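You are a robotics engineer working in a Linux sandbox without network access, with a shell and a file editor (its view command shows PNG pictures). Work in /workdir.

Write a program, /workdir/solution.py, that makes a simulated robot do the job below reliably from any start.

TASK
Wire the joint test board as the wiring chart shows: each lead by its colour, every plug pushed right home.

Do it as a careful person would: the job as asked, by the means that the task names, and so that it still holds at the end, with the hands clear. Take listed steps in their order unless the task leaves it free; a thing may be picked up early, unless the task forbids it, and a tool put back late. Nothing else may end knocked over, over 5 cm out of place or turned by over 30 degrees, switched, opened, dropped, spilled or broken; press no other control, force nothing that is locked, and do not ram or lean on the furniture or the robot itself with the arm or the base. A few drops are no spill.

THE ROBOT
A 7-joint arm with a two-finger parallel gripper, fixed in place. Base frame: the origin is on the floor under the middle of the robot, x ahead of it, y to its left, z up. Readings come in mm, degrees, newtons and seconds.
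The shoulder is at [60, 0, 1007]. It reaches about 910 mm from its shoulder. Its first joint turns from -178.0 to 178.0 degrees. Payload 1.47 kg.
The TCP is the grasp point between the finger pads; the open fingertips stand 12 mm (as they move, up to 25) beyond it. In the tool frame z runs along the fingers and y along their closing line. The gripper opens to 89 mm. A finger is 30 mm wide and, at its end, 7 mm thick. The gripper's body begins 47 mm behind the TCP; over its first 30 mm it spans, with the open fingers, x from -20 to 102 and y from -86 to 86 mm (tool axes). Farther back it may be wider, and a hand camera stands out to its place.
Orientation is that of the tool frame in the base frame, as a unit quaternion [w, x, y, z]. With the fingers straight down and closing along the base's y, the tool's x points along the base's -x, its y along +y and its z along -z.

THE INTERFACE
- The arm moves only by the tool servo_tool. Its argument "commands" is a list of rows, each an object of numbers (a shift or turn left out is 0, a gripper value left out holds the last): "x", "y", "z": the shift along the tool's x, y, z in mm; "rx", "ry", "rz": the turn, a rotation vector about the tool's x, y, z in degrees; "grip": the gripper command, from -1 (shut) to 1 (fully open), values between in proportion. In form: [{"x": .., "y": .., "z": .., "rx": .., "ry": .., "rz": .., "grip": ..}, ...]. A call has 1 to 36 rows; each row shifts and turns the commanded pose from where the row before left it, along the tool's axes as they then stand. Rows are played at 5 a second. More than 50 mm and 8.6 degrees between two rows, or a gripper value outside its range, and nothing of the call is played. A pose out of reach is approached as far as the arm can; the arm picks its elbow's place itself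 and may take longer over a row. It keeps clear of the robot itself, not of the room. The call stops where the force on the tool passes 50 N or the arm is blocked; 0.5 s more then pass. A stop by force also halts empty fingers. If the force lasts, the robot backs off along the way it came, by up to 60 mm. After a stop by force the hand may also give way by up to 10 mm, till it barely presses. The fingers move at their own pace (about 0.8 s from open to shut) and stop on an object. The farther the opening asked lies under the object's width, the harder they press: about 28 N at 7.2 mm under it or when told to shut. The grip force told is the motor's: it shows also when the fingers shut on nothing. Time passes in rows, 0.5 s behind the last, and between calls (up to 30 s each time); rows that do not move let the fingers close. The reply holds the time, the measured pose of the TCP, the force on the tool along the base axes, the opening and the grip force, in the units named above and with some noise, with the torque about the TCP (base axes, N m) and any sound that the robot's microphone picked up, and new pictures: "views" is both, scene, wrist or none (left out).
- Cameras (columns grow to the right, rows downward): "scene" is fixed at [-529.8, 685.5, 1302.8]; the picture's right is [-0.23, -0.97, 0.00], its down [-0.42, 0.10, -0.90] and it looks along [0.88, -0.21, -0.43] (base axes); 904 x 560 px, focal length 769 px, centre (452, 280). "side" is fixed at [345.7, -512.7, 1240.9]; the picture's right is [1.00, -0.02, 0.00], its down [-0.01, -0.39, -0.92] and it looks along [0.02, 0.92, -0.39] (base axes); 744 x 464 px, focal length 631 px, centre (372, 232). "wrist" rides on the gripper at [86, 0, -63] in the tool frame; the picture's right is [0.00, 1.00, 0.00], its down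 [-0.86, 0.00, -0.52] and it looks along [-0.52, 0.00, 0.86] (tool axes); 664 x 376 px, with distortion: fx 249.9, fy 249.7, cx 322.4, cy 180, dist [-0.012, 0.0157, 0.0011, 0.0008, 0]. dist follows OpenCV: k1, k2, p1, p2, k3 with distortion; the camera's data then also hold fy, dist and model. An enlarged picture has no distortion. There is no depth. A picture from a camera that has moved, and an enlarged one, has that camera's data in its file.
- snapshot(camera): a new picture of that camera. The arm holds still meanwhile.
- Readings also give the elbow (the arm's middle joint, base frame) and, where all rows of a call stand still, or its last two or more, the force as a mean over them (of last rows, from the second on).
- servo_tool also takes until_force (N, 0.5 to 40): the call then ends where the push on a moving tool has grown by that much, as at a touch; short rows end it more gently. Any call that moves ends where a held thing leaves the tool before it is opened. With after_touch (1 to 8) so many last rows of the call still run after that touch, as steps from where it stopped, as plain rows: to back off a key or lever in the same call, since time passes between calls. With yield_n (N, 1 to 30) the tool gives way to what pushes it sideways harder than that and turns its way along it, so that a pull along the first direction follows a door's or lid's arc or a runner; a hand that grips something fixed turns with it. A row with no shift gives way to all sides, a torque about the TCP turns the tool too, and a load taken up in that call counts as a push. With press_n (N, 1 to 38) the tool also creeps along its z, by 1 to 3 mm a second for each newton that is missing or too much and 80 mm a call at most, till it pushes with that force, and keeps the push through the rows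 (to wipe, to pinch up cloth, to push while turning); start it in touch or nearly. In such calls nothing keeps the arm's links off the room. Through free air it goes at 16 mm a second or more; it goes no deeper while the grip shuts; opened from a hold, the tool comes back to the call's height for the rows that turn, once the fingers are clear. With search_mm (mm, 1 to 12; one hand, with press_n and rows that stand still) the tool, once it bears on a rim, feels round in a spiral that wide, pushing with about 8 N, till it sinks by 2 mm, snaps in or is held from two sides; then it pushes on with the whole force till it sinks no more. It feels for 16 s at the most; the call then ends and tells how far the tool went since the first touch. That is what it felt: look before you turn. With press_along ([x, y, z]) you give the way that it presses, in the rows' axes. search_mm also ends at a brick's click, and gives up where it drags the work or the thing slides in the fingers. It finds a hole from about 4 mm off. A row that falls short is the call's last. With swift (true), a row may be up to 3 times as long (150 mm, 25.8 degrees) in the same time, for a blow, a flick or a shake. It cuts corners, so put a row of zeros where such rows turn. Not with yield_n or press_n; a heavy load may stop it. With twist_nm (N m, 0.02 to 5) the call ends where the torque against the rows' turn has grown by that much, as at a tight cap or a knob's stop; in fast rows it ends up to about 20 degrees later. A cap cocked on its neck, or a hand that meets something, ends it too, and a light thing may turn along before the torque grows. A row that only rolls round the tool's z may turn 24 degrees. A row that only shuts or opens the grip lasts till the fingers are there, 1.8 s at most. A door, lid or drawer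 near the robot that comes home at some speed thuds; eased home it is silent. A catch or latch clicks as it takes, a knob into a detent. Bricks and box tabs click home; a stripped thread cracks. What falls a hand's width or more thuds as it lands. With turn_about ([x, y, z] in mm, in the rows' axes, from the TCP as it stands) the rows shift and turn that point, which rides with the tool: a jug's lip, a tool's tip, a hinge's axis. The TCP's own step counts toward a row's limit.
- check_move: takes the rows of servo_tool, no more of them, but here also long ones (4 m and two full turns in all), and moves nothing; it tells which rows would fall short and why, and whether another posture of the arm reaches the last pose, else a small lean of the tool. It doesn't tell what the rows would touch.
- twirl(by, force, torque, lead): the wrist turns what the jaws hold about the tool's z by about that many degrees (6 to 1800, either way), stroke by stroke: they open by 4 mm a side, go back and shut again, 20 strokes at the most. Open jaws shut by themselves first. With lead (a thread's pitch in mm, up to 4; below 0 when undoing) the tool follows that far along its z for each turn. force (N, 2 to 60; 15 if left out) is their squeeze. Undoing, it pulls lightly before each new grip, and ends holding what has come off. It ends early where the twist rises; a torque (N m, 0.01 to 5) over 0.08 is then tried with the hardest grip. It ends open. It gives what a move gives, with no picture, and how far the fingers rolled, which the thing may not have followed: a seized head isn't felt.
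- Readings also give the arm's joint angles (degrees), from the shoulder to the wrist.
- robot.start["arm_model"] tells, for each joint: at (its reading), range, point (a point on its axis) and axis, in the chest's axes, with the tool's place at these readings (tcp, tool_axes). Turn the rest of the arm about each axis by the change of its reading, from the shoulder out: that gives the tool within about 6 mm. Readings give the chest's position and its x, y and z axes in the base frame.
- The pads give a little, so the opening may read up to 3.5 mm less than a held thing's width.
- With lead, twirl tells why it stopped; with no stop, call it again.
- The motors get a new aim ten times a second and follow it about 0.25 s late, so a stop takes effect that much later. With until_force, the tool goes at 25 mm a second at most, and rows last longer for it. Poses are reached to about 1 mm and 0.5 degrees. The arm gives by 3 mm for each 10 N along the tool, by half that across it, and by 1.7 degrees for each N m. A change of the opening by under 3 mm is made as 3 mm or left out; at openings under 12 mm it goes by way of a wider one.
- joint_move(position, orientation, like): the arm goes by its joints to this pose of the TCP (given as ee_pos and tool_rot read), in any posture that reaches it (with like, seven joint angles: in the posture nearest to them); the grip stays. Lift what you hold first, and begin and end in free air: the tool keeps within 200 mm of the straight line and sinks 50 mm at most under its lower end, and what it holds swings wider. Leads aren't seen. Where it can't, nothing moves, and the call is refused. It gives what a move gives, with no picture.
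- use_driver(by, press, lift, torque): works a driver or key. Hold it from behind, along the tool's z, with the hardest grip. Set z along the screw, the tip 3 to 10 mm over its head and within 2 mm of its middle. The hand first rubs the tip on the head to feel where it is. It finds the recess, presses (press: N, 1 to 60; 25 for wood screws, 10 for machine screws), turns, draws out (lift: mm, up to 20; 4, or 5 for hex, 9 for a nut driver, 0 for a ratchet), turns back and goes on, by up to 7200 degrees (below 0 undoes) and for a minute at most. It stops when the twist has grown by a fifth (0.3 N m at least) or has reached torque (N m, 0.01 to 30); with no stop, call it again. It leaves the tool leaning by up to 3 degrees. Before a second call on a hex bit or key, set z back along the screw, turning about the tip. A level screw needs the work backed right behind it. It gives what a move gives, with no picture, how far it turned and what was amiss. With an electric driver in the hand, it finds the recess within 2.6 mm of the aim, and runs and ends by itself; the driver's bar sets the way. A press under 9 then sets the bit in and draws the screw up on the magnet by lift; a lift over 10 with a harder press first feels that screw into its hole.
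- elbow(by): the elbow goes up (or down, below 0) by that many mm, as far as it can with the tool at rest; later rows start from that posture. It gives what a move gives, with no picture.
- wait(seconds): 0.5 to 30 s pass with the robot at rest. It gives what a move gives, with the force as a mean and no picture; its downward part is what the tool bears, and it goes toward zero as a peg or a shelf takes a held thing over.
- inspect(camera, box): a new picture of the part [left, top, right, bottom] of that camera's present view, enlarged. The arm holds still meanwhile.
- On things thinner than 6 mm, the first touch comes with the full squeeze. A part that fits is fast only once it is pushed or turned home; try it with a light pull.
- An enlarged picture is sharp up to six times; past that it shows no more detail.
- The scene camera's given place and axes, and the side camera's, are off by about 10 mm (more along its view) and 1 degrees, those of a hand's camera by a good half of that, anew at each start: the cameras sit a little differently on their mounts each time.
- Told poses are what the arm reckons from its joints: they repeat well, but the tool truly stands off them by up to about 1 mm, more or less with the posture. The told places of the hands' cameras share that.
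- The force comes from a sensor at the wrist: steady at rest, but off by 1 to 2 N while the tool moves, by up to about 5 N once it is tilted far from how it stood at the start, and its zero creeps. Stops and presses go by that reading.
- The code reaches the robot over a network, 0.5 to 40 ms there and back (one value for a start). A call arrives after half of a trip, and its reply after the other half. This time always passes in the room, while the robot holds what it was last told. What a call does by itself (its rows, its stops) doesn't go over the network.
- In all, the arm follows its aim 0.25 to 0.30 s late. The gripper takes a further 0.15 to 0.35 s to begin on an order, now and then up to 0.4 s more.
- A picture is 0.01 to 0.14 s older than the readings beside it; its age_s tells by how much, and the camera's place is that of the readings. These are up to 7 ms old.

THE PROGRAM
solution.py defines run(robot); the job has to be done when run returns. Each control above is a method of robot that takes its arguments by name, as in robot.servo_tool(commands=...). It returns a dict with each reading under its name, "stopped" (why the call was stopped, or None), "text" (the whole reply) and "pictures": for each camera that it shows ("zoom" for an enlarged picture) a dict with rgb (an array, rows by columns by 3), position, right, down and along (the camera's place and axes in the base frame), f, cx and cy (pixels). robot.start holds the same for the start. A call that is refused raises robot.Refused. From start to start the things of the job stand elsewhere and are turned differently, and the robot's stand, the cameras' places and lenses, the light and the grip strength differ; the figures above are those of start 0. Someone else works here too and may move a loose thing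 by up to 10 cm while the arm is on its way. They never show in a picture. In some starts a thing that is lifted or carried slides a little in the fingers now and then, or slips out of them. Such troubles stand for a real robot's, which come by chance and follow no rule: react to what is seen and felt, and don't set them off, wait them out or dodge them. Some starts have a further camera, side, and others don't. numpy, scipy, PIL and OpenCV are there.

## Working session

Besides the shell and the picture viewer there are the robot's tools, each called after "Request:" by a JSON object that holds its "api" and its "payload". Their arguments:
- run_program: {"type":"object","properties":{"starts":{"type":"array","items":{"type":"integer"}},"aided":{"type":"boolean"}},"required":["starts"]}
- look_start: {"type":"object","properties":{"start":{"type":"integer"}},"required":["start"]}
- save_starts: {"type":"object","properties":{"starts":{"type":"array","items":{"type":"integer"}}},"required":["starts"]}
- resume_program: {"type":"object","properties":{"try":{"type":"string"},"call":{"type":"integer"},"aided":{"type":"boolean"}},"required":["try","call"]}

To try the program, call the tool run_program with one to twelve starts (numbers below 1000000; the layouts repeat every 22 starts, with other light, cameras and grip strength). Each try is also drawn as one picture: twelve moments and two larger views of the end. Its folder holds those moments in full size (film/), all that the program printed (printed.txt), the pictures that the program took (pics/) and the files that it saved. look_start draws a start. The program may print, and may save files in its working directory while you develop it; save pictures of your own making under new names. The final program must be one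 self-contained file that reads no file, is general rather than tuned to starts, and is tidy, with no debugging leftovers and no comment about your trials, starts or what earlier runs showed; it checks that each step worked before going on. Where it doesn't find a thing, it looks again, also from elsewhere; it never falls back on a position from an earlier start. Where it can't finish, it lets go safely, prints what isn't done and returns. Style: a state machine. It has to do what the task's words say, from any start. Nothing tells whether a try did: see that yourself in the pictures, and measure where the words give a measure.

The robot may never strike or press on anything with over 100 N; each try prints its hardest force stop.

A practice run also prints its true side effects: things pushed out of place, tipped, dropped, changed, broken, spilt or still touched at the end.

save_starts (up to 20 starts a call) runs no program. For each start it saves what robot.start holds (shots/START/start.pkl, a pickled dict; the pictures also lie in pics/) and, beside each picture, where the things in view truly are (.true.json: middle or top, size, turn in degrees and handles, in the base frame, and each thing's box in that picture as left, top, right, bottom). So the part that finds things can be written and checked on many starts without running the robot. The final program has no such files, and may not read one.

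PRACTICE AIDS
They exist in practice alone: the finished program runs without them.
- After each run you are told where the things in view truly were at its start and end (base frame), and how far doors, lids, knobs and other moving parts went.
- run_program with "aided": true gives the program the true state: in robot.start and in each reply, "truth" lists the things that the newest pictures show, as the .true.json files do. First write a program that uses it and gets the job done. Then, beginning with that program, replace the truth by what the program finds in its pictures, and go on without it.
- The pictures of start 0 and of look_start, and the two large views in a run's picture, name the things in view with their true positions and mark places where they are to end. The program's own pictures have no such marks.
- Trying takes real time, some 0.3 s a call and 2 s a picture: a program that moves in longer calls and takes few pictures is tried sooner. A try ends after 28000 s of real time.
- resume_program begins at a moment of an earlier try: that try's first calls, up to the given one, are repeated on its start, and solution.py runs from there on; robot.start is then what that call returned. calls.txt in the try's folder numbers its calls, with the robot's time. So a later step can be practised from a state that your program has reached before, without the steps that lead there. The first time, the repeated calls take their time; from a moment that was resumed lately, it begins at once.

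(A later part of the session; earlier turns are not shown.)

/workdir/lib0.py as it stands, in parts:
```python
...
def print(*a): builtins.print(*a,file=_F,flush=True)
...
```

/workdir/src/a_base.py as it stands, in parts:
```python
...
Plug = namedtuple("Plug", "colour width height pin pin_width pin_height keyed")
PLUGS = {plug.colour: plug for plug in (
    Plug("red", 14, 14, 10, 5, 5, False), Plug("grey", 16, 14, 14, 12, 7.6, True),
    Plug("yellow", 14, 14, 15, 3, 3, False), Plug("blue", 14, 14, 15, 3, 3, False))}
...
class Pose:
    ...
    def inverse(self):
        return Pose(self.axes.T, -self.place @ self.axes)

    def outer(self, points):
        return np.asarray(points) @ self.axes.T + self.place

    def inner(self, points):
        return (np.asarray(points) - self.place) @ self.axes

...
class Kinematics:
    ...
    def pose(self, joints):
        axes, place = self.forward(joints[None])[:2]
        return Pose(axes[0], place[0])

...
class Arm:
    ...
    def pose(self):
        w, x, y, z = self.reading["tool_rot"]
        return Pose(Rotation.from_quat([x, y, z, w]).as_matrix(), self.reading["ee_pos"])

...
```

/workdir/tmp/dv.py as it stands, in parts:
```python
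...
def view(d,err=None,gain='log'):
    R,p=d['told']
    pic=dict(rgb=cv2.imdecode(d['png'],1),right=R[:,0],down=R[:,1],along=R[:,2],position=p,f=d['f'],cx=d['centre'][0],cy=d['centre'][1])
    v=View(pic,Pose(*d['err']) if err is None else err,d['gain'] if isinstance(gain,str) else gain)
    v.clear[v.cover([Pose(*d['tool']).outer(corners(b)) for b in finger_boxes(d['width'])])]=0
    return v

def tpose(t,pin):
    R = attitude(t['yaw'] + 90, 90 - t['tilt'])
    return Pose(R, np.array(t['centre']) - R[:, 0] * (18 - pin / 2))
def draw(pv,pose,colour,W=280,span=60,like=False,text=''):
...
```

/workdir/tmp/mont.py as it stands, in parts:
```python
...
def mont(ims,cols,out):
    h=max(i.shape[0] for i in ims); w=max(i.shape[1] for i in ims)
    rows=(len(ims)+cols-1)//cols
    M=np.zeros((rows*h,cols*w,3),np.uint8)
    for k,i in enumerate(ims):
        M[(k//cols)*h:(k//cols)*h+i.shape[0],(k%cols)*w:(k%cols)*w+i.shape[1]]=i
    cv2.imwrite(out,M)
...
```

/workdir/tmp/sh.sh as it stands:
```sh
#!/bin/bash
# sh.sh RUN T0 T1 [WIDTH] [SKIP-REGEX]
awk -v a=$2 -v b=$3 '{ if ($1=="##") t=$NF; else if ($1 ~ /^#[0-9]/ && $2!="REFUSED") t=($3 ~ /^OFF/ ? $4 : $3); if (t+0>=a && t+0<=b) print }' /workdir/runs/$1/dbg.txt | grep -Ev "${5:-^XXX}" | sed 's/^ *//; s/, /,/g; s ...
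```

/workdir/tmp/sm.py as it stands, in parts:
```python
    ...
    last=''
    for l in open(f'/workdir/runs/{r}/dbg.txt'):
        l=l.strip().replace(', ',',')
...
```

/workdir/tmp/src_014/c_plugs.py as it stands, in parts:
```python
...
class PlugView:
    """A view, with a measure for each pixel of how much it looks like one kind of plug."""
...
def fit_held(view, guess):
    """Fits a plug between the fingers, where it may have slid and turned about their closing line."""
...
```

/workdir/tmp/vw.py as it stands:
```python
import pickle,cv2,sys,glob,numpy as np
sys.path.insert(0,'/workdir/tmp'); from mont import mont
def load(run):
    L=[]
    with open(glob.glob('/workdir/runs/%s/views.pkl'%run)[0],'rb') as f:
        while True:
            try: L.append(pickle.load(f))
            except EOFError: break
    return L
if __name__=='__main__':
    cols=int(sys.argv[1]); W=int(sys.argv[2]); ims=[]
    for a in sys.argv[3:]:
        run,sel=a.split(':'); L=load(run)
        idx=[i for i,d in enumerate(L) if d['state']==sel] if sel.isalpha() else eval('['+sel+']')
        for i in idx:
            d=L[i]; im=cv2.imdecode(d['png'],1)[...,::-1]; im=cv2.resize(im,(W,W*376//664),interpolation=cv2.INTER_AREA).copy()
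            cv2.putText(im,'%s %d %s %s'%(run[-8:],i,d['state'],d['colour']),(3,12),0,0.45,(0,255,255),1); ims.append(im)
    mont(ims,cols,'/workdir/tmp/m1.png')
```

```bash
cd /workdir/tmp && python3 sm.py 015_start0,015_start2,015_start15 0 520 | sed -E 's/\+[0-9] //g' | cut -c1-230
```

```text
== 015_start0
SURVEY
36 red POWE F[0.97 [337,-235,16]L1;0.97 [380,-257,16]L0] (c6 th28 d-0.0 w14.0) spot[10,-160] land(10,-165,17)t48 S:[-0.1 -0.3 -0. ] sw-15 H0.98/28 SNAP
109 red 24 F[0.91 [-5,-143,14]L35] (c6 th28 d6.0 w14.0) S:[ 0. -0. -0.] sw45 H0.96/27 SNAP
152 gre DRIV F[0.93 [212,-173,15]L2;0.87 [169,-150,16]L-5] (c7 th28 d0.0 w16.1) spot[66,-158] land(100,-113,10)t79 REF S:[-0.1 -0.6 -0. ] sw0 H0.81/26 nosnap SNAP
234 gre JOIN REF REF F[0.88 [137,-107,9]L-0] UNPLUG <pop> spot[44,-178] land(-4,-186,10)t79 S:[-0.2 -0.4 -0. ] sw0 H0.83/23 nosnap SNAP
326 gre JOIN F[0.92 [121,-136,9]L0] (c19 th24 d0.0 w14.5) S:[ 0.3 0.7 -0. ] sw90 H0.79/17 nosnap nosnap H0.74/22 H0.81/22 nosnap nosnap H0.76/21 SNAP
402 yel CHA F[0.97 [253,-193,16]L1;0.97 [296,-215,16]L1] (c5 th28 d0.0 w14.0) spot[228,-64] land(231,-66,22)t59 S:[ 0.2 -0.4 -0. ] sw30 H0.98/25 SNAP
484 yel CURR F[0.96 [182,-53,21]L17] (c8 th28 d6.0 w14.0) S:[ 0.1 -0.3 -0. ] sw-15 H0.99/28 SNAP
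== 015_start2
SURVEY
39 red POWE F[0.95 [445,-83,16]L0;0.95 [397,-81,16]L0] (c14 th20 d0.0 w14.0) spot[30,-134] land(26,-138,16)t51 S:[-0. -0.5 -0. ] sw-15 H0.99/18 SNAP
112 red 24 F[0.89 [15,-135,14]L40] (c8 th28 d6.0 w14.0) S:[ 0. -0. -0.] sw45 H0.99/30 nosnap SNAP
168 gre DRIV F[0.83 [209,-71,23]L-18;0.79 [257,-74,18]L-3] LOST(c18 th28 d3.0)
194 gre DRIV F[0.88 [209,-71,17]L-3;0.80 [257,-74,16]L-0] (c10 th24 d3.0 w16.4) spot[82,-136] land(145,-110,11)t78 S:[-0.2 -1. -0. ] sw0 H0.89/41 H0.79/40 nosnap nosnap H0.76/40 nosnap nosnap H0.76/41 nosnap nosnap SET_DOWN SURVEY
370 gre DRIV F[0.93 [151,-104,8]L0] F[0.74 [149,-106,8]L-4;0.69 [217,-111,20]L-4] LOST(c18 th28 d3.0)
398 gre DRIV F[0.80 [150,-104,9]L-16;0.61 [206,-113,20]L-36] F[0.68 [200,-113,2]L-2;0.62 [152,-105,11]L-5] F[0.79 [150,-104,9]L-16;0.73 [202,-113,8]L-6] F[0.85 [152,-105,6]L4;0.67 [204,-113,17]L15] LOST(c13 th28 d6.0)
447 gre DRIV F[0.79 [151,-104,8]L-4;0.57 [200,-112,19]L-11] LOST(c20 th28 d3.0)
470 gre DRIV F[0.80 [150,-104,10]L-15;0.62 [205,-113,19]L-39] F[0.67 [152,-105,11]L-7;0.57 [211,-111,15]L-33] F[0.79 [150,-104,9]L-17;0.74 [209,-112,23]L-27] F[0.85 [152,-105,6]L4;0.68 [199,-113,16]L19] F[] F[] F[]
== 015_start15
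SURVEY
40 red POWE F[0.96 [421,-132,16]L-1;0.96 [374,-122,16]L0] (c6 th28 d0.0 w13.9) spot[72,-144] land(72,-147,17)t48 S:[ 0.4 0.1 -0. ] sw-0 H0.99/27 SNAP
113 red 24 REF REF F[0.89 [49,-115,13]L34] (c18 th28 d1.5 w14.5) S:[ 0. 0. -0.] sw45 H0.97/24 SNAP
164 gre DRIV F[0.89 [238,-90,17]L1;0.85 [192,-79,21]L-13] (c7 th28 d0.0 w15.9) spot[86,-146] land(98,-115,10)t79 S:[ 0.2 0.2 -0. ] sw-0 H0.77/23 nosnap nosnap H0.71/23 SNAP short
260 gre JOIN REF short REF short F[0.82 [133,-107,9]L0] UNPLUG REF REF
281 gre JOIN REF F[0.82 [133,-107,9]L-0] UNPLUG REF REF
299 gre JOIN REF F[0.81 [133,-108,9]L1] UNPLUG REF REF
318 gre JOIN REF F[0.84 [133,-107,9]L1] UNPLUG REF REF
336 gre JOIN REF F[0.84 [133,-107,9]L2] UNPLUG REF REF
355 gre JOIN REF F[0.83 [133,-108,9]L1] UNPLUG REF REF
374 gre JOIN REF F[0.83 [133,-107,9]L2] UNPLUG REF REF
392 gre JOIN REF F[0.82 [133,-108,9]L1] UNPLUG REF REF
411 gre JOIN REF F[0.83 [133,-107,9]L1] UNPLUG REF REF
430 gre JOIN REF F[0.82 [133,-108,9]L2] UNPLUG REF REF
448 gre JOIN REF F[0.83 [133,-107,9]L2] UNPLUG REF REF
467 yel CHA F[0.96 [283,-101,17]L1;0.96 [329,-111,16]L1] (c5 th28 d-0.0 w13.9) spot[224,-50] land(226,-50,22)t59 S:[ 0.1 0.5 -0. ] sw-15 H0.99/25 nosnap SNAP
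```

```bash
cd /workdir/tmp && python3 - <<'E'
from vw import *
for n in (0,15,2,21,18,14):
    L=load(f'015_start{n}'); print(n,[(d['n'],d['state'][:2],d['socket'][:1]) for d in L if d['colour']=='grey'][:22])
E
python3 sm.py 015_start14,015_start21,015_start18 150 1000 | sed -E 's/\+[0-9] //g; s/S:\[[^]]*\] //' | cut -c1-210
```

```text
0 [(18, 'fi', 'D'), (19, 'fi', 'D'), (20, 'pi', 'D'), (21, 'pi', 'D'), (22, 'ca', 'D'), (23, 'in', 'D'), (24, 'fi', 'J'), (25, 'fi', 'J'), (26, 'ca', 'D'), (27, 'in', 'D'), (28, 'fi', 'J'), (29, 'fi', 'J'), (30, 'pi', 'J'), (31, 'pi', 'J'), (32, 'ca', 'J'), (33, 'in', 'J'), (34, 'in', 'J'), (35, 'in', 'J'), (36, 'in', 'J')]
15 [(18, 'fi', 'D'), (19, 'fi', 'D'), (20, 'pi', 'D'), (21, 'pi', 'D'), (22, 'ca', 'D'), (23, 'in', 'D'), (24, 'in', 'D'), (25, 'fi', 'J'), (26, 'fi', 'J'), (27, 'fi', 'J'), (28, 'fi', 'J'), (29, 'fi', 'J'), (30, 'fi', 'J'), (31, 'fi', 'J'), (32, 'fi', 'J'), (33, 'fi', 'J'), (34, 'fi', 'J'), (35, 'fi', 'J'), (36, 'fi', 'J'), (37, 'fi', 'J'), (38, 'fi', 'J'), (39, 'fi', 'J')]
2 [(18, 'fi', 'D'), (19, 'fi', 'D'), (20, 'pi', 'D'), (21, 'fi', 'D'), (22, 'fi', 'D'), (23, 'pi', 'D'), (24, 'pi', 'D'), (25, 'ca', 'D'), (26, 'in', 'D'), (27, 'in', 'D'), (28, 'in', 'D'), (29, 'in', 'D'), (30, 'su', 'D'), (31, 'su', 'D'), (32, 'su', 'D'), (33, 'su', 'D'), (34, 'su', 'D'), (35, 'ma', 'D'), (36, 'fi', 'D'), (37, 'fi', 'D'), (38, 'fi', 'D'), (39, 'fi', 'D')]
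21 [(18, 'fi', 'D'), (19, 'fi', 'D'), (20, 'pi', 'D'), (21, 'pi', 'D'), (22, 'ca', 'D'), (23, 'in', 'D'), (24, 'in', 'D'), (25, 'in', 'D'), (26, 'in', 'D'), (27, 'su', 'D'), (28, 'su', 'D'), (29, 'su', 'D'), (30, 'su', 'D'), (31, 'su', 'D'), (32, 'ma', 'D'), (33, 'fi', 'D'), (34, 'fi', 'D'), (35, 'fi', 'D'), (36, 'fi', 'D'), (37, 'pi', 'D'), (38, 'fi', 'D'), (39, 'fi', 'D')]
18 [(18, 'fi', 'D'), (19, 'fi', 'D'), (20, 'pi', 'D'), (21, 'pi', 'D'), (22, 'ca', 'D'), (23, 'in', 'D'), (24, 'fi', 'J'), (25, 'fi', 'J'), (26, 'fi', 'J'), (27, 'fi', 'J'), (28, 'fi', 'J'), (29, 'fi', 'J'), (30, 'fi', 'J'), (31, 'fi', 'J'), (32, 'ca', 'D'), (33, 'in', 'D'), (34, 'fi', 'J'), (35, 'fi', 'J'), (36, 'pi', 'J'), (37, 'pi', 'J'), (38, 'ca', 'J'), (39, 'in', 'J')]
14 [(18, 'fi', 'D'), (19, 'fi', 'D'), (20, 'pi', 'D'), (21, 'pi', 'D'), (22, 'ca', 'D'), (23, 'in', 'D'), (24, 'fi', 'J'), (25, 'fi', 'J'), (26, 'ca', 'D'), (27, 'in', 'D'), (28, 'fi', 'J'), (29, 'fi', 'J'), (30, 'pi', 'J'), (31, 'pi', 'J'), (32, 'ca', 'J'), (33, 'in', 'J'), (34, 'in', 'J'), (35, 'in', 'J'), (36, 'in', 'J'), (37, 'su', 'J'), (38, 'su', 'J'), (39, 'su', 'J')]
== 015_start14
170 gre DRIV F[0.83 [287,-95,16]L1;0.84 [239,-93,16]L-5] (c10 th24 d0.0 w16.0) spot[78,-152] land(127,-111,10)t79 sw0 H0.83/23 nosnap SNAP
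250 gre JOIN F[0.82 [157,-106,12]L7] UNPLUG <pop> spot[108,-152] land(68,-166,10)t79 sw0 H0.81/29 SNAP
336 gre JOIN F[0.82 [139,-147,9]L2] (c34 th24 d-1.5 w14.1) sw90 H0.78/24 nosnap nosnap H0.77/25 nosnap nosnap H0.84/34 nosnap nosnap H0.84/37 nosnap nosnap PUT_BACK SET_DOWN SURVEY
494 gre JOIN F[0.90 [88,-118,10]L18] (c31 th28 d-1.5 w18.1)
516 gre JOIN F[0.89 [88,-119,10]L17] (c42 th20 d-1.5 w16.8) PUT_BACK SET_DOWN SURVEY
576 gre JOIN F[0.89 [85,-117,11]L17] (c45 th28 d-3.0 w0.0)
601 gre JOIN F[0.88 [94,-113,10]L18] UNPLUG <pop> spot[70,-154] land(24,-169,13)t72 sw0 H0.82/29 SNAP
683 gre JOIN F[] F[] F[] F[] UNPLUG <pop> spot[162,-158] land(19,-187,-75)t15 sw0 H0.84/30 SNAP
786 gre JOIN F[] F[0.71 [239,-135,18]L-20] LOST(c37 th24 d-3.0)
817 gre JOIN F[0.57 [253,-135,33]L78] LOST(c12 th28 d6.0)
838 gre JOIN F[] F[0.58 [239,-135,14]L10] F[] F[] UNPLUG <pop> spot[132,-154] land(-9,-179,-74)t18 sw0 H0.84/29 SNAP
943 gre JOIN F[] F[] F[] F[]
== 015_start21
155 gre DRIV F[0.92 [305,-70,16]L1;0.89 [256,-72,15]L2] (c4 th28 d1.5 w16.0) spot[66,-158] land(66,-120,10)t81 sw0 H0.74/20 nosnap nosnap H0.76/18 nosnap nosnap H0.70/17 nosnap nosnap H0.75/14 nosnap nosnap SET
310 gre DRIV F[0.87 [140,-108,10]L1] F[0.62 [265,-112,12]L-3] LOST(c40 th28 d-3.0)
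334 gre DRIV F[0.75 [139,-107,10]L3] F[0.63 [276,-107,23]L48] F[0.80 [139,-106,13]L-14] F[0.81 [140,-108,9]L1] F[] F[] F[0.86 [-43,-24,52]L10] (c6 th28 d4.5 w16.0) spot[96,-158] land(64,-189,10)t79 sw0 H0.75/27
454 gre JOIN F[0.88 [150,-112,9]L-0] UNPLUG <pop> spot[44,-178] land(13,-213,10)t79 sw0 H0.80/29 nosnap SNAP
539 gre JOIN F[0.84 [145,-108,9]L1] UNPLUG <pop> spot[126,-160] land(88,-193,10)t79 sw0 H0.80/28 nosnap SNAP
624 gre JOIN F[0.81 [143,-136,9]L1] (c25 th24 d-1.5 w14.4) sw90 H0.75/24 nosnap nosnap H0.76/21 H0.82/22 nosnap nosnap H0.76/20 PUT_BACK SET_DOWN SURVEY
732 gre JOIN F[0.88 [146,-129,17]L26] (c18 th28 d6.0 w14.0) sw90 H0.78/28 SNAP
772 yel CHA F[0.99 [398,-65,16]L0;0.99 [350,-68,16]L-0] (c4 th28 d-0.0 w14.0) spot[196,-140] land(200,-155,14)t60 sw-0 H0.99/28 SNAP
847 yel CURR F[0.99 [171,-104,10]L3] (c36 th28 d-3.0 w16.0)
874 yel CURR F[0.96 [167,-105,12]L4] LOST(None)
892 yel CURR F[0.96 [167,-105,12]L4] LOST(None)
912 yel CURR F[0.96 [167,-105,12]L4] F[1.00 [167,-105,11]L4] F[0.67 [61,-54,61]L-5;0.64 [167,-106,11]L1] LOST(c11 th28 d6.0)
944 yel CURR F[0.86 [167,-105,9]L5] F[1.00 [167,-105,11]L4] F[0.74 [68,-47,51]L-2;0.64 [167,-106,11]L0] F[0.58 [63,-53,53]L-10]
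== 015_start18
156 gre DRIV F[0.84 [184,-148,18]L4;0.82 [231,-156,19]L-4] (c4 th28 d1.5 w16.4) spot[66,-158] land(-92,-219,-80)t17 sw0 H0.80/28 SNAP
234 gre JOIN F[] F[] F[] F[] UNPLUG <pop> spot[46,-176] land(-15,-115,12)t79 sw0 H0.76/29 nosnap SNAP
341 gre JOIN F[0.73 [55,-164,11]L6] (c17 th28 d1.5 w14.0) sw90 H0.76/27 SNAP
384 yel CHA F[0.96 [324,-173,17]L-1;0.96 [277,-165,17]L1] (c5 th28 d0.0 w14.0) spot[224,-50] land(224,-47,24)t58 sw-15 H1.00/28 SNAP
464 yel CURR F[0.93 [212,-51,19]L17] (c0 th28 d6.0 w14.0) sw-15 H0.98/27 SNAP
509 blu FORC F[0.96 [509,-207,16]L2;0.95 [462,-198,15]L2] (c7 th28 d0.0 w14.0) spot[250,80] land(257,78,12)t75 sw45 H0.99/28 SNAP
590 blu CHB F[0.90 [204,90,10]L-17] UNPLUG <pop> spot[280,80] land(273,73,11)t81 sw45 H0.98/28 SNAP
676 blu CHB F[0.95 [212,87,8]L-4] LOST(None)
699 blu CHB F[0.92 [211,88,11]L-23] UNPLUG <pop> spot[238,-18] short short land(170,63,30)t5 sw30 H0.96/29 nosnap SNAP
778 blu CHB F[0.87 [148,61,20]L46] UNPLUG <pop> spot[274,64] land(262,55,10)t83 sw30 H0.97/28 SNAP
869 blu CHB F[0.84 [223,69,8]L-1] LOST(None)
889 blu CHB F[0.88 [223,69,8]L-6] UNPLUG <pop> spot[304,64]
```

```bash
cd /workdir/tmp && python3 vw.py 3 430 015_start0:22,24,29 015_start15:22,25 015_start14:24 015_start21:23,25 015_start2:26
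```

```text
(no output)
```

View /workdir/tmp/m1.png

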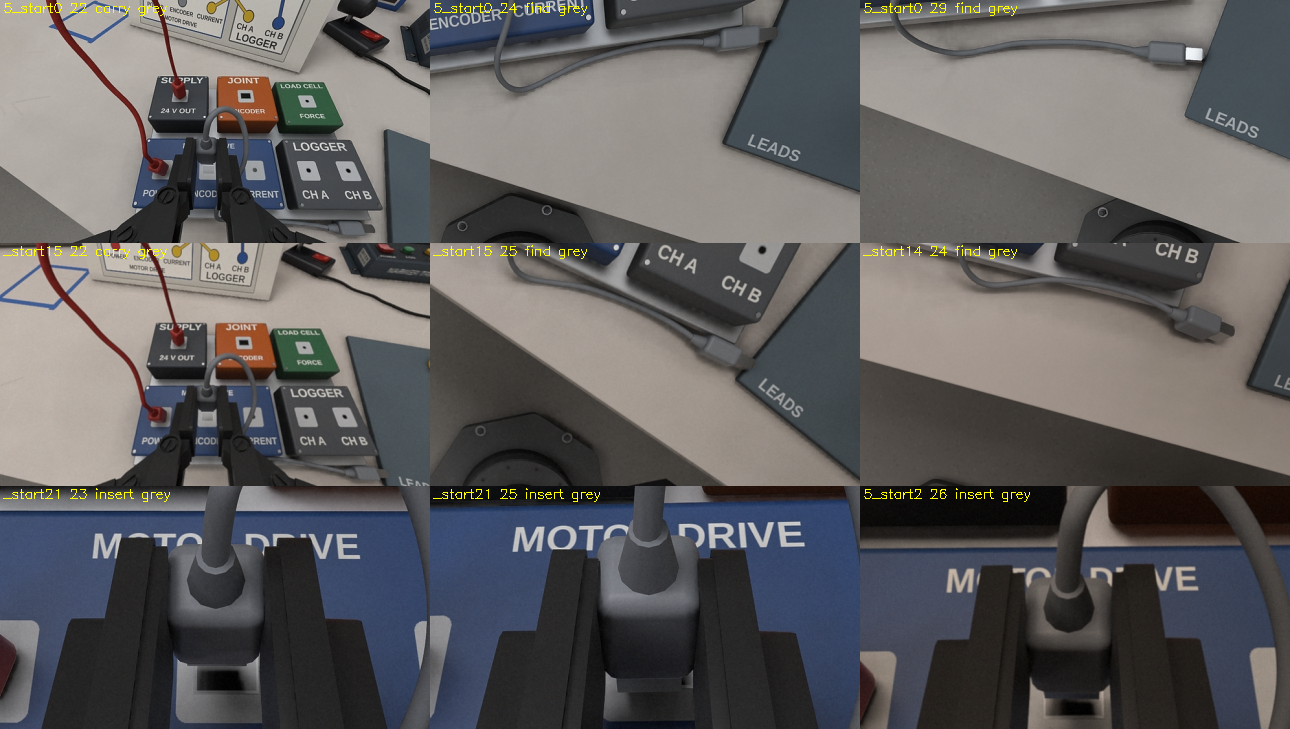

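```bash
cd /workdir/tmp && ./sh.sh 015_start21 178 285 215 "leg|look|plan_grasp" | sed -E 's/J \[[^]]*\] //' | head -40
```

```text
#114 move 180.1 [303,-53,37] az93 t-28 F1 w 32  [([258,-72,15],-52,90),([306,-70,15],-52,90)]
#115 grip 181.3 [303,-53,37] az93 t-28 F2 w 16  [([258,-72,15],-52,90),([304,-70,15],-52,90)]
## lay_tail grey DRIVE ENCODER 181.3
> resting_place [66,-158,0]
#116 move 189.3 [304,-38,216] az93 t-15 F1 w 16  [([248,-61,20],-157,73),([304,-49,190],-52,77)]
#117 move 196.5 [303,-22,381] az93 t-0 F1 w 16  [([290,47,73],149,4),([303,-26,353],-52,63)]
#118 move 201.9 [7,-171,380] az13 t-0 F1 w 16  [([64,-149,70],68,5),([4,-172,353],-131,62)]
swing 203.2 [([71,-147,71],68,4),([4,-172,353],-131,62)]
swing 204.4 [([71,-147,71],68,4),([4,-172,353],-131,62)]
swing 205.6 [([71,-147,71],68,4),([4,-172,353],-132,62)]
swing 206.8 [([71,-147,71],68,4),([4,-172,353],-132,62)]
swing 208.1 [([71,-147,71],68,4),([4,-172,353],-132,62)]
#124 move 215.7 [-95,-195,191] az13 t6 F0 w 16  [([66,-120,10],-7,81),([-96,-192,164],-132,57)]
## carry grey DRIVE ENCODER 215.7
> sight_socket shift [-0.1 -0.3  0. ] swing 0
## insert grey DRIVE ENCODER 219.7
#129 move 221.6 [-52,-72,100] az90 t62 F2 w 16  [([138,-108,9],-58,83),([-52,-49,83],-55,1)]
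> fit_held 0.74 theta 20 from 28 tip moved [-2.   0.1 -2.7]
#131 move 225.6 [-51,-74,86] az90 t70 F2 w 16  [([138,-108,9],-58,83),([-51,-49,73],-55,8)]
#132 press 239.3 [-48,-82,72] az90 t78 F2 w 16 ['the tool went since the first touch: [-4.7,-7.2,-9.3]','stopped in row 4: it sank and bears again,or is held from two sides; the command
#133 press 240.7 [-49,-80,68] az90 t79 F27 w 16.4  [([140,-109,8],37,90),([-49,-55,63],-55,13)]
#134 move 242.8 [-51,-74,82] az90 t68 F2 w 16  [([140,-109,8],47,90),([-52,-50,72],-54,2)]
> fit_held 0.76 theta 18 from 20 tip moved [1.8 0.3 0.5]
#136 move 246.4 [-51,-75,84] az90 t72 F2 w 16  [([140,-109,8],42,90),([-51,-51,76],-55,5)]
#137 press 251.9 [-50,-79,68] az89 t77 F2 w 16 ['the tool went since the first touch: [-1,-2.4,-8]','stopped in row 4: it sank and bears again,or is held from two sides; the commanded p
#138 press 253.3 [-50,-77,66] az89 t79 F29 w 16.4  [([140,-109,8],39,90),([-50,-53,62],-55,8)]
#139 move 255.3 [-51,-76,78] az90 t70 F1 w 16  [([140,-109,8],49,90),([-51,-53,70],-54,3)]
> fit_held 0.70 theta 17 from 18 tip moved [ 1.2 -0.4 -0.4]
#141 move 258.9 [-51,-76,82] az90 t73 F2 w 16  [([140,-109,8],40,90),([-51,-53,76],-54,3)]
#142 press 262.9 [-50,-76,65] az89 t78 F2 w 16 ['the tool went since the first touch: [0,-0.2,-8.6]','stopped in row 4: it sank and bears again,or is held from two sides; the commanded po
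#143 press 264.3 [-51,-75,63] az88 t80 F29 w 16.4  [([140,-109,8],39,90),([-50,-52,60],-55,5)]
#144 move 266.3 [-50,-76,76] az90 t71 F2 w 16  [([140,-109,8],50,90),([-51,-53,70],-53,4)]
> fit_held 0.75 theta 14 from 17 tip moved [ 1.4 -1.7 -3. ]
#146 move 269.7 [-52,-76,79] az90 t76 F2 w 16  [([140,-109,8],38,90),([-52,-53,75],-54,2)]
#147 press 273.6 [-51,-76,64] az88 t80 F5 w 16 ['the tool went since the first touch: [0,0.1,-7.8]','stopped in row 4: it sank and bears again,or is held from two sides; the commanded pos
#148 press 275 [-52,-75,62] az88 t81 F31 w 16.4  [([140,-109,8],39,90),([-50,-52,60],-55,5)]
#149 move 277 [-50,-76,73] az90 t75 F2 w 16  [([141,-109,8],49,90),([-51,-53,69],-53,2)]
cpu 10.6
## set_down grey DRIVE ENCODER 277
#150 move 278 [-51,-75,71] az90 t75 F2 w 16 ['stopped in row 2: the force on the tool changed by as much as was asked; the commanded pose now lies on the ro'] [([141,-109,8],46,90),([-51,
```

```bash
cd /workdir/tmp && cat > t27.py <<'E'
from dv import *
import glob
def cases(runs,colour):
    for r in runs:
        for d in load(r):
            if d['state']=='insert' and d['colour']==colour and d['truth']:
                tool=Pose(*d['tool']); guess=tool@Pose(*d['held']); plug=Plug(*d['kind'])
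                t=min([t for t in d['truth'] if t['name']==colour+' plug'],key=lambda t:np.linalg.norm(np.array(t['centre'])-guess.place))
                yield r,d,tool,guess,plug,t
def th(tool,p): return np.degrees(np.arcsin(-(tool.inverse()@p).axes[2,0]))
if __name__=='__main__':
    runs=[p.split('/')[-1] for p in sorted(glob.glob('/workdir/runs/015*'))]
    ims=[]; seen={}
    for r,d,tool,guess,plug,t in cases(runs,'grey'):
        key=(r,d['socket']); seen[key]=seen.get(key,0)+1
        if seen[key]>1: continue
        v=view(d); pv=PlugView(v,plug,Pose(*d['board']),held=True); f=fit_held(pv,guess)
        tilt=lambda p:np.degrees(np.arccos(p.axes[2,0]))
        print(r[-7:],d['n'],plug.width,'fit %.2f th %.0f/%.0f'%(f.score,th(tool,f.pose),th(tool,guess)),'tilt fit %.0f true %s'%(tilt(f.pose),t.get('tilt')),'centre err',guess.axes.T@(f.pose.outer([11,0,0])-t['centre']),'guess err',guess.axes.T@(guess.outer([11,0,0])-t['centre']))
        ims.append(draw(pv,f.pose,None,W=320,span=46,text='%s %d'%(r[-7:],d['n'])))
    print(t)
    mont(ims[:12],4,'/workdir/tmp/m1.png')
E
python3 t27.py
```

```text
_start0 23 16 fit 0.81 th 26/28 tilt fit 3 true 2 centre err [-1.5 -0.4 -0.1] guess err [-2.   0.1 -0.5]
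_start0 33 14 fit 0.79 th 17/24 tilt fit 7 true 1 centre err [ 0.5  1.1 -1.7] guess err [ 1.1  0.5 -1.2]
start12 23 16 fit 0.76 th 23/28 tilt fit 5 true 3 centre err [-0.9  0.3 -0.9] guess err [-0.8  0.4 -1.3]
start12 31 16 fit 0.78 th 24/28 tilt fit 4 true 2 centre err [-1.  -0.2 -0.7] guess err [-1.1 -0.1 -0.9]
start14 23 16 fit 0.83 th 23/24 tilt fit 1 true 1 centre err [-0.6 -0.7  1.6] guess err [-0.9  0.5  0.9]
start14 33 14 fit 0.78 th 24/24 tilt fit 0 true 1 centre err [ 1.5 -0.3  0. ] guess err [ 1.9  0.2 -0.6]
start15 23 16 fit 0.77 th 23/28 tilt fit 5 true 3 centre err [-0.2  0.6  0.9] guess err [-0.2 -0.  -0.6]
start18 23 16 fit 0.80 th 28/28 tilt fit 1 true 0 centre err [-1.5  2.1 -1.1] guess err [-1.5  3.  -2.3]
start18 39 14 fit 0.76 th 27/28 tilt fit 1 true 1 centre err [-2.8  0.3 -1.3] guess err [-3.1  0.6 -2. ]
_start2 26 16 fit 0.89 th 41/24 tilt fit 18 true 2 centre err [2.4 0.6 5.1] guess err [ 2.1  0.1 -1. ]
start21 23 16 fit 0.74 th 20/28 tilt fit 8 true 1 centre err [-1.  -0.7 -1.3] guess err [-0.2  0.2 -1. ]
start21 69 14 fit 0.75 th 24/24 tilt fit 0 true 0 centre err [ 0.8 -0.5  0.2] guess err [ 1.3 -0.2 -0.9]
_start3 31 16 fit 0.82 th 24/28 tilt fit 4 true 3 centre err [-0.  -1.3  0.4] guess err [-0.3 -0.2 -0.9]
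_start3 37 16 fit 0.85 th 26/28 tilt fit 2 true 2 centre err [ 0.3 -2.1  0.2] guess err [ 0.8 -0.5  0.1]
{'name': 'grey plug', 'centre': [295.0, 607.0, 844.0], 'size': [16.0, 14.0, 50.0], 'yaw': -45.0, 'tilt': 2, 'foot_top_z': [818.0, 869.0]}
```

View /workdir/tmp/m1.png

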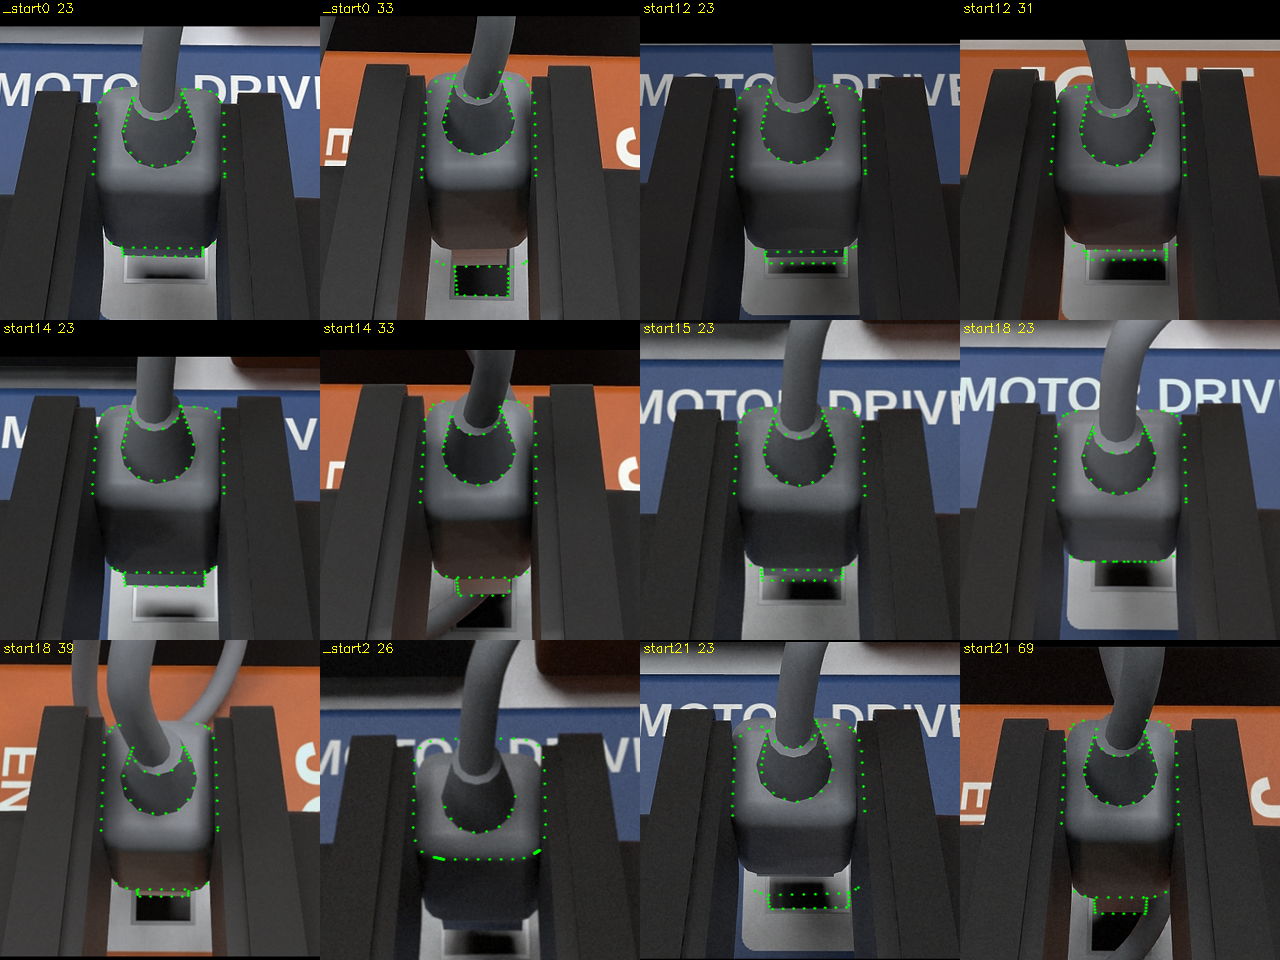

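```bash
cd /workdir/tmp && cat > tl.py <<'E'
import re,sys
# tl.py RUN T0 T1 : hand and plug places per call
r,t0,t1=sys.argv[1],float(sys.argv[2]),float(sys.argv[3]); last=None
for l in open(f'/workdir/runs/{r}/dbg.txt'):
    l=l.strip().replace(', ',',')
    m=re.match(r'#(\d+) (\w+)(?: OFF\d+)? (\S+) (\[.*?\]) (az\S+ t\S+) J (\[.*?\]) (F\d+) w (\S+)',l)
    if m:
        last=float(m.group(3))
        if t0<=last<=t1: print(m.group(1),m.group(2),m.group(3),m.group(4),m.group(5),m.group(6) if len(sys.argv)>4 else '',' '.join(a+'t'+c for a,b,c in re.findall(r'\((\[.*?\]),([^,]*),([^,)]*)\)',l)))
    elif 'REFUSED' in l and last and t0<=last<=t1: print(l[:150])
E
python3 tl.py 015_start21 826 856; python3 tl.py 015_start0 460 492; python3 tl.py 015_start15 255 285 J
```

```text
485 move 830.1 [31,-139,190] az-0 t14  [35,-139,161]t47 [200,-155,14]t60
486 leg 831.7 [48,-106,158] az41 t41  [55,-89,136]t26 [203,-157,12]t65
487 leg 833.4 [64,-73,126] az90 t62  [63,-50,109]t0 [179,-114,10]t74
490 move 836.3 [64,-73,101] az90 t62  [64,-50,84]t0 [173,-105,9]t77
492 move 839.9 [66,-74,90] az90 t62  [65,-50,73]t0 [173,-105,10]t76
493 press 843.6 [65,-75,71] az89 t65  [66,-51,55]t2 [172,-104,9]t88
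494 grip 844.8 [65,-75,71] az89 t65  [66,-51,55]t1 [172,-104,9]t88
495 move 846.8 [63,-165,133] az89 t65  [66,-51,55]t1 [172,-104,9]t88
496 leg 847.9 [63,-165,230] az89 t65  [66,-51,55]t1 [172,-104,9]t88
497 leg 849.4 [89,-194,239] az91 t44  [66,-51,55]t1 [172,-104,9]t88
498 leg 850.8 [114,-223,239] az106 t24  [66,-51,55]t1 [172,-104,9]t88
499 leg 852.2 [139,-253,230] az125 t20  [66,-51,55]t1 [172,-104,9]t88
502 leg 855.1 [320,-126,230] az125 t20  [66,-51,55]t1 [172,-104,9]t88
253 move 460.6 [64,-50,190] az-5 t15  [69,-50,162]t50 [231,-66,22]t59
254 leg 462.4 [66,-54,177] az28 t-8  [60,-58,150]t73 [234,-70,15]t90
255 leg 464.3 [69,-58,164] az54 t-14  [55,-60,140]t80 [233,-71,16]t90
256 leg 466.7 [70,-62,152] az86 t8  [52,-59,131]t64 [231,-72,18]t85
257 leg 468.4 [73,-65,141] az117 t40  [55,-54,123]t34 [207,-55,18]t76
258 leg 470.1 [75,-70,127] az120 t62  [63,-50,111]t3 [192,-45,18]t76
261 move 472.9 [76,-69,101] az120 t62  [64,-49,85]t3 [191,-46,19]t74
263 move 476.7 [77,-71,88] az120 t65  [66,-50,73]t1 [191,-46,19]t74
264 press 480.6 [78,-72,68] az121 t68  [66,-50,55]t3 [183,-52,20]t73
265 grip 481.9 [78,-72,68] az121 t68  [66,-50,55]t1 [182,-54,20]t72
266 move 483.9 [124,-152,124] az121 t68  [66,-50,55]t1 [182,-54,20]t72
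267 leg 485.1 [124,-152,230] az120 t68  [66,-50,55]t1 [182,-54,20]t72
268 leg 486.6 [119,-132,240] az122 t43  [66,-50,55]t1 [182,-54,20]t72
269 leg 488.1 [113,-112,241] az103 t18  [66,-50,55]t1 [182,-54,20]t72
270 leg 489.5 [108,-92,236] az83 t8  [66,-50,55]t1 [182,-54,20]t72
271 leg 490.9 [103,-72,231] az65 t20  [66,-50,55]t1 [182,-54,20]t72
144 press 257.5 [-53,-76,68] az89 t72 [66,24,45,149,-122,78,158] [133,-108,8]t90 [-53,-51,55]t3
145 grip 258.7 [-53,-76,68] az90 t72 [66,24,45,149,-122,78,158] [133,-108,8]t90 [-52,-51,55]t2
146 move 260.1 [-54,-114,87] az90 t72 [67,17,51,153,-114,77,158] [133,-108,8]t90 [-52,-51,55]t2
#147 REFUSED joint_move it found no way there; nothing moved [ 62. -28.  51. 154. -89.  40. 135.]
148 move 261.0 [-53,-114,94] az89 t72 [66,14,52,153,-113,75,158] [133,-108,8]t90 [-52,-51,55]t2
#149 REFUSED joint_move it found no way there; nothing moved [120. -11.  13. 145. -65.  85. 109.]
150 move 261.9 [-53,-114,94] az89 t72 [66,14,52,153,-113,75,158] [133,-108,8]t90 [-52,-51,55]t2
151 leg 264.9 [8,-243,231] az114 t20 [132,-56,-21,159,-34,62,52] [133,-108,8]t90 [-52,-51,55]t2
154 leg 267.7 [76,-214,233] az113 t15 [93,-54,-4,160,-8,60,15] [133,-108,8]t90 [-52,-51,55]t2
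155 leg 269.2 [143,-184,234] az113 t15 [57,-55,10,159,14,61,-20] [133,-108,8]t90 [-52,-51,55]t2
156 leg 270.7 [211,-155,231] az113 t20 [21,-57,24,159,37,64,-54] [133,-108,8]t90 [-52,-51,55]t2
159 grip 274.1 [211,-155,231] az113 t20 [22,-57,24,159,37,64,-54] [133,-108,8]t90 [-52,-51,55]t2
160 leg 276.3 [145,-147,237] az92 t-1 [45,-30,30,139,-4,73,15] [133,-108,8]t90 [-52,-51,55]t2
161 leg 278.0 [79,-139,241] az76 t14 [63,-11,39,128,-31,87,60] [133,-108,8]t90 [-52,-51,55]t2
#162 REFUSED joint_move it found no way there; nothing moved [ 72. -13.  43. 138. -51.  76.  88.]
163 move 278.8 [79,-138,241] az76 t14 [62,-11,39,128,-31,87,60] [133,-108,8]t90 [-52,-51,55]t2
#164 REFUSED joint_move it found no way there; nothing moved [ 57. -36.  50. 155. -74.  24. 121.]
165 move 279.7 [79,-139,241] az76 t14 [62,-11,39,128,-31,87,60] [133,-108,8]t90 [-52,-51,55]t2
#167 REFUSED joint_move it found no way there; nothing moved [106. -30.   7. 146. -35.  74.  67.]
168 move 281.6 [79,-139,241] az76 t14 [62,-11,39,128,-31,87,60] [133,-108,8]t90 [-52,-51,55]t2
169 leg 283.7 [9,-244,230] az113 t20 [132,-56,-21,159,-34,62,52] [133,-108,8]t90 [-52,-51,55]t2
```

```bash
cd /workdir/tmp && cat > t28.py <<'E'
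from dv import *
import glob
ims=[]
for r,idx in (('015_start2',(18,19,20,23)),('015_start2',(36,37,40,41)),('015_start21',(33,34,37,38))):
    L=load(r)
    for i in idx:
        d=L[i]; v=view(d); b=Pose(*d['board']); pv=PlugView(v,PLUGS['grey'],b)
        T=[t for t in d['truth'] if t['name']=='grey plug']
        if d['state']=='pick': p=Pose(*d['plug']); t=min(T,key=lambda t:np.linalg.norm(p.place-t['centre']))
        else: t=min(T,key=lambda t:b.inner(np.array(t['centre']))[0]); p=tpose(t,14)
        a=draw(pv,p,None,W=210,span=90,text='%s %d %s'%(r[-3:],i,d['state'])); c=draw(pv,p,None,W=210,span=90,like=True)
        ims.append(np.vstack([a,c]))
mont(ims,6,'/workdir/tmp/m1.png')
E
python3 t28.py
```

```text
(no output)
```

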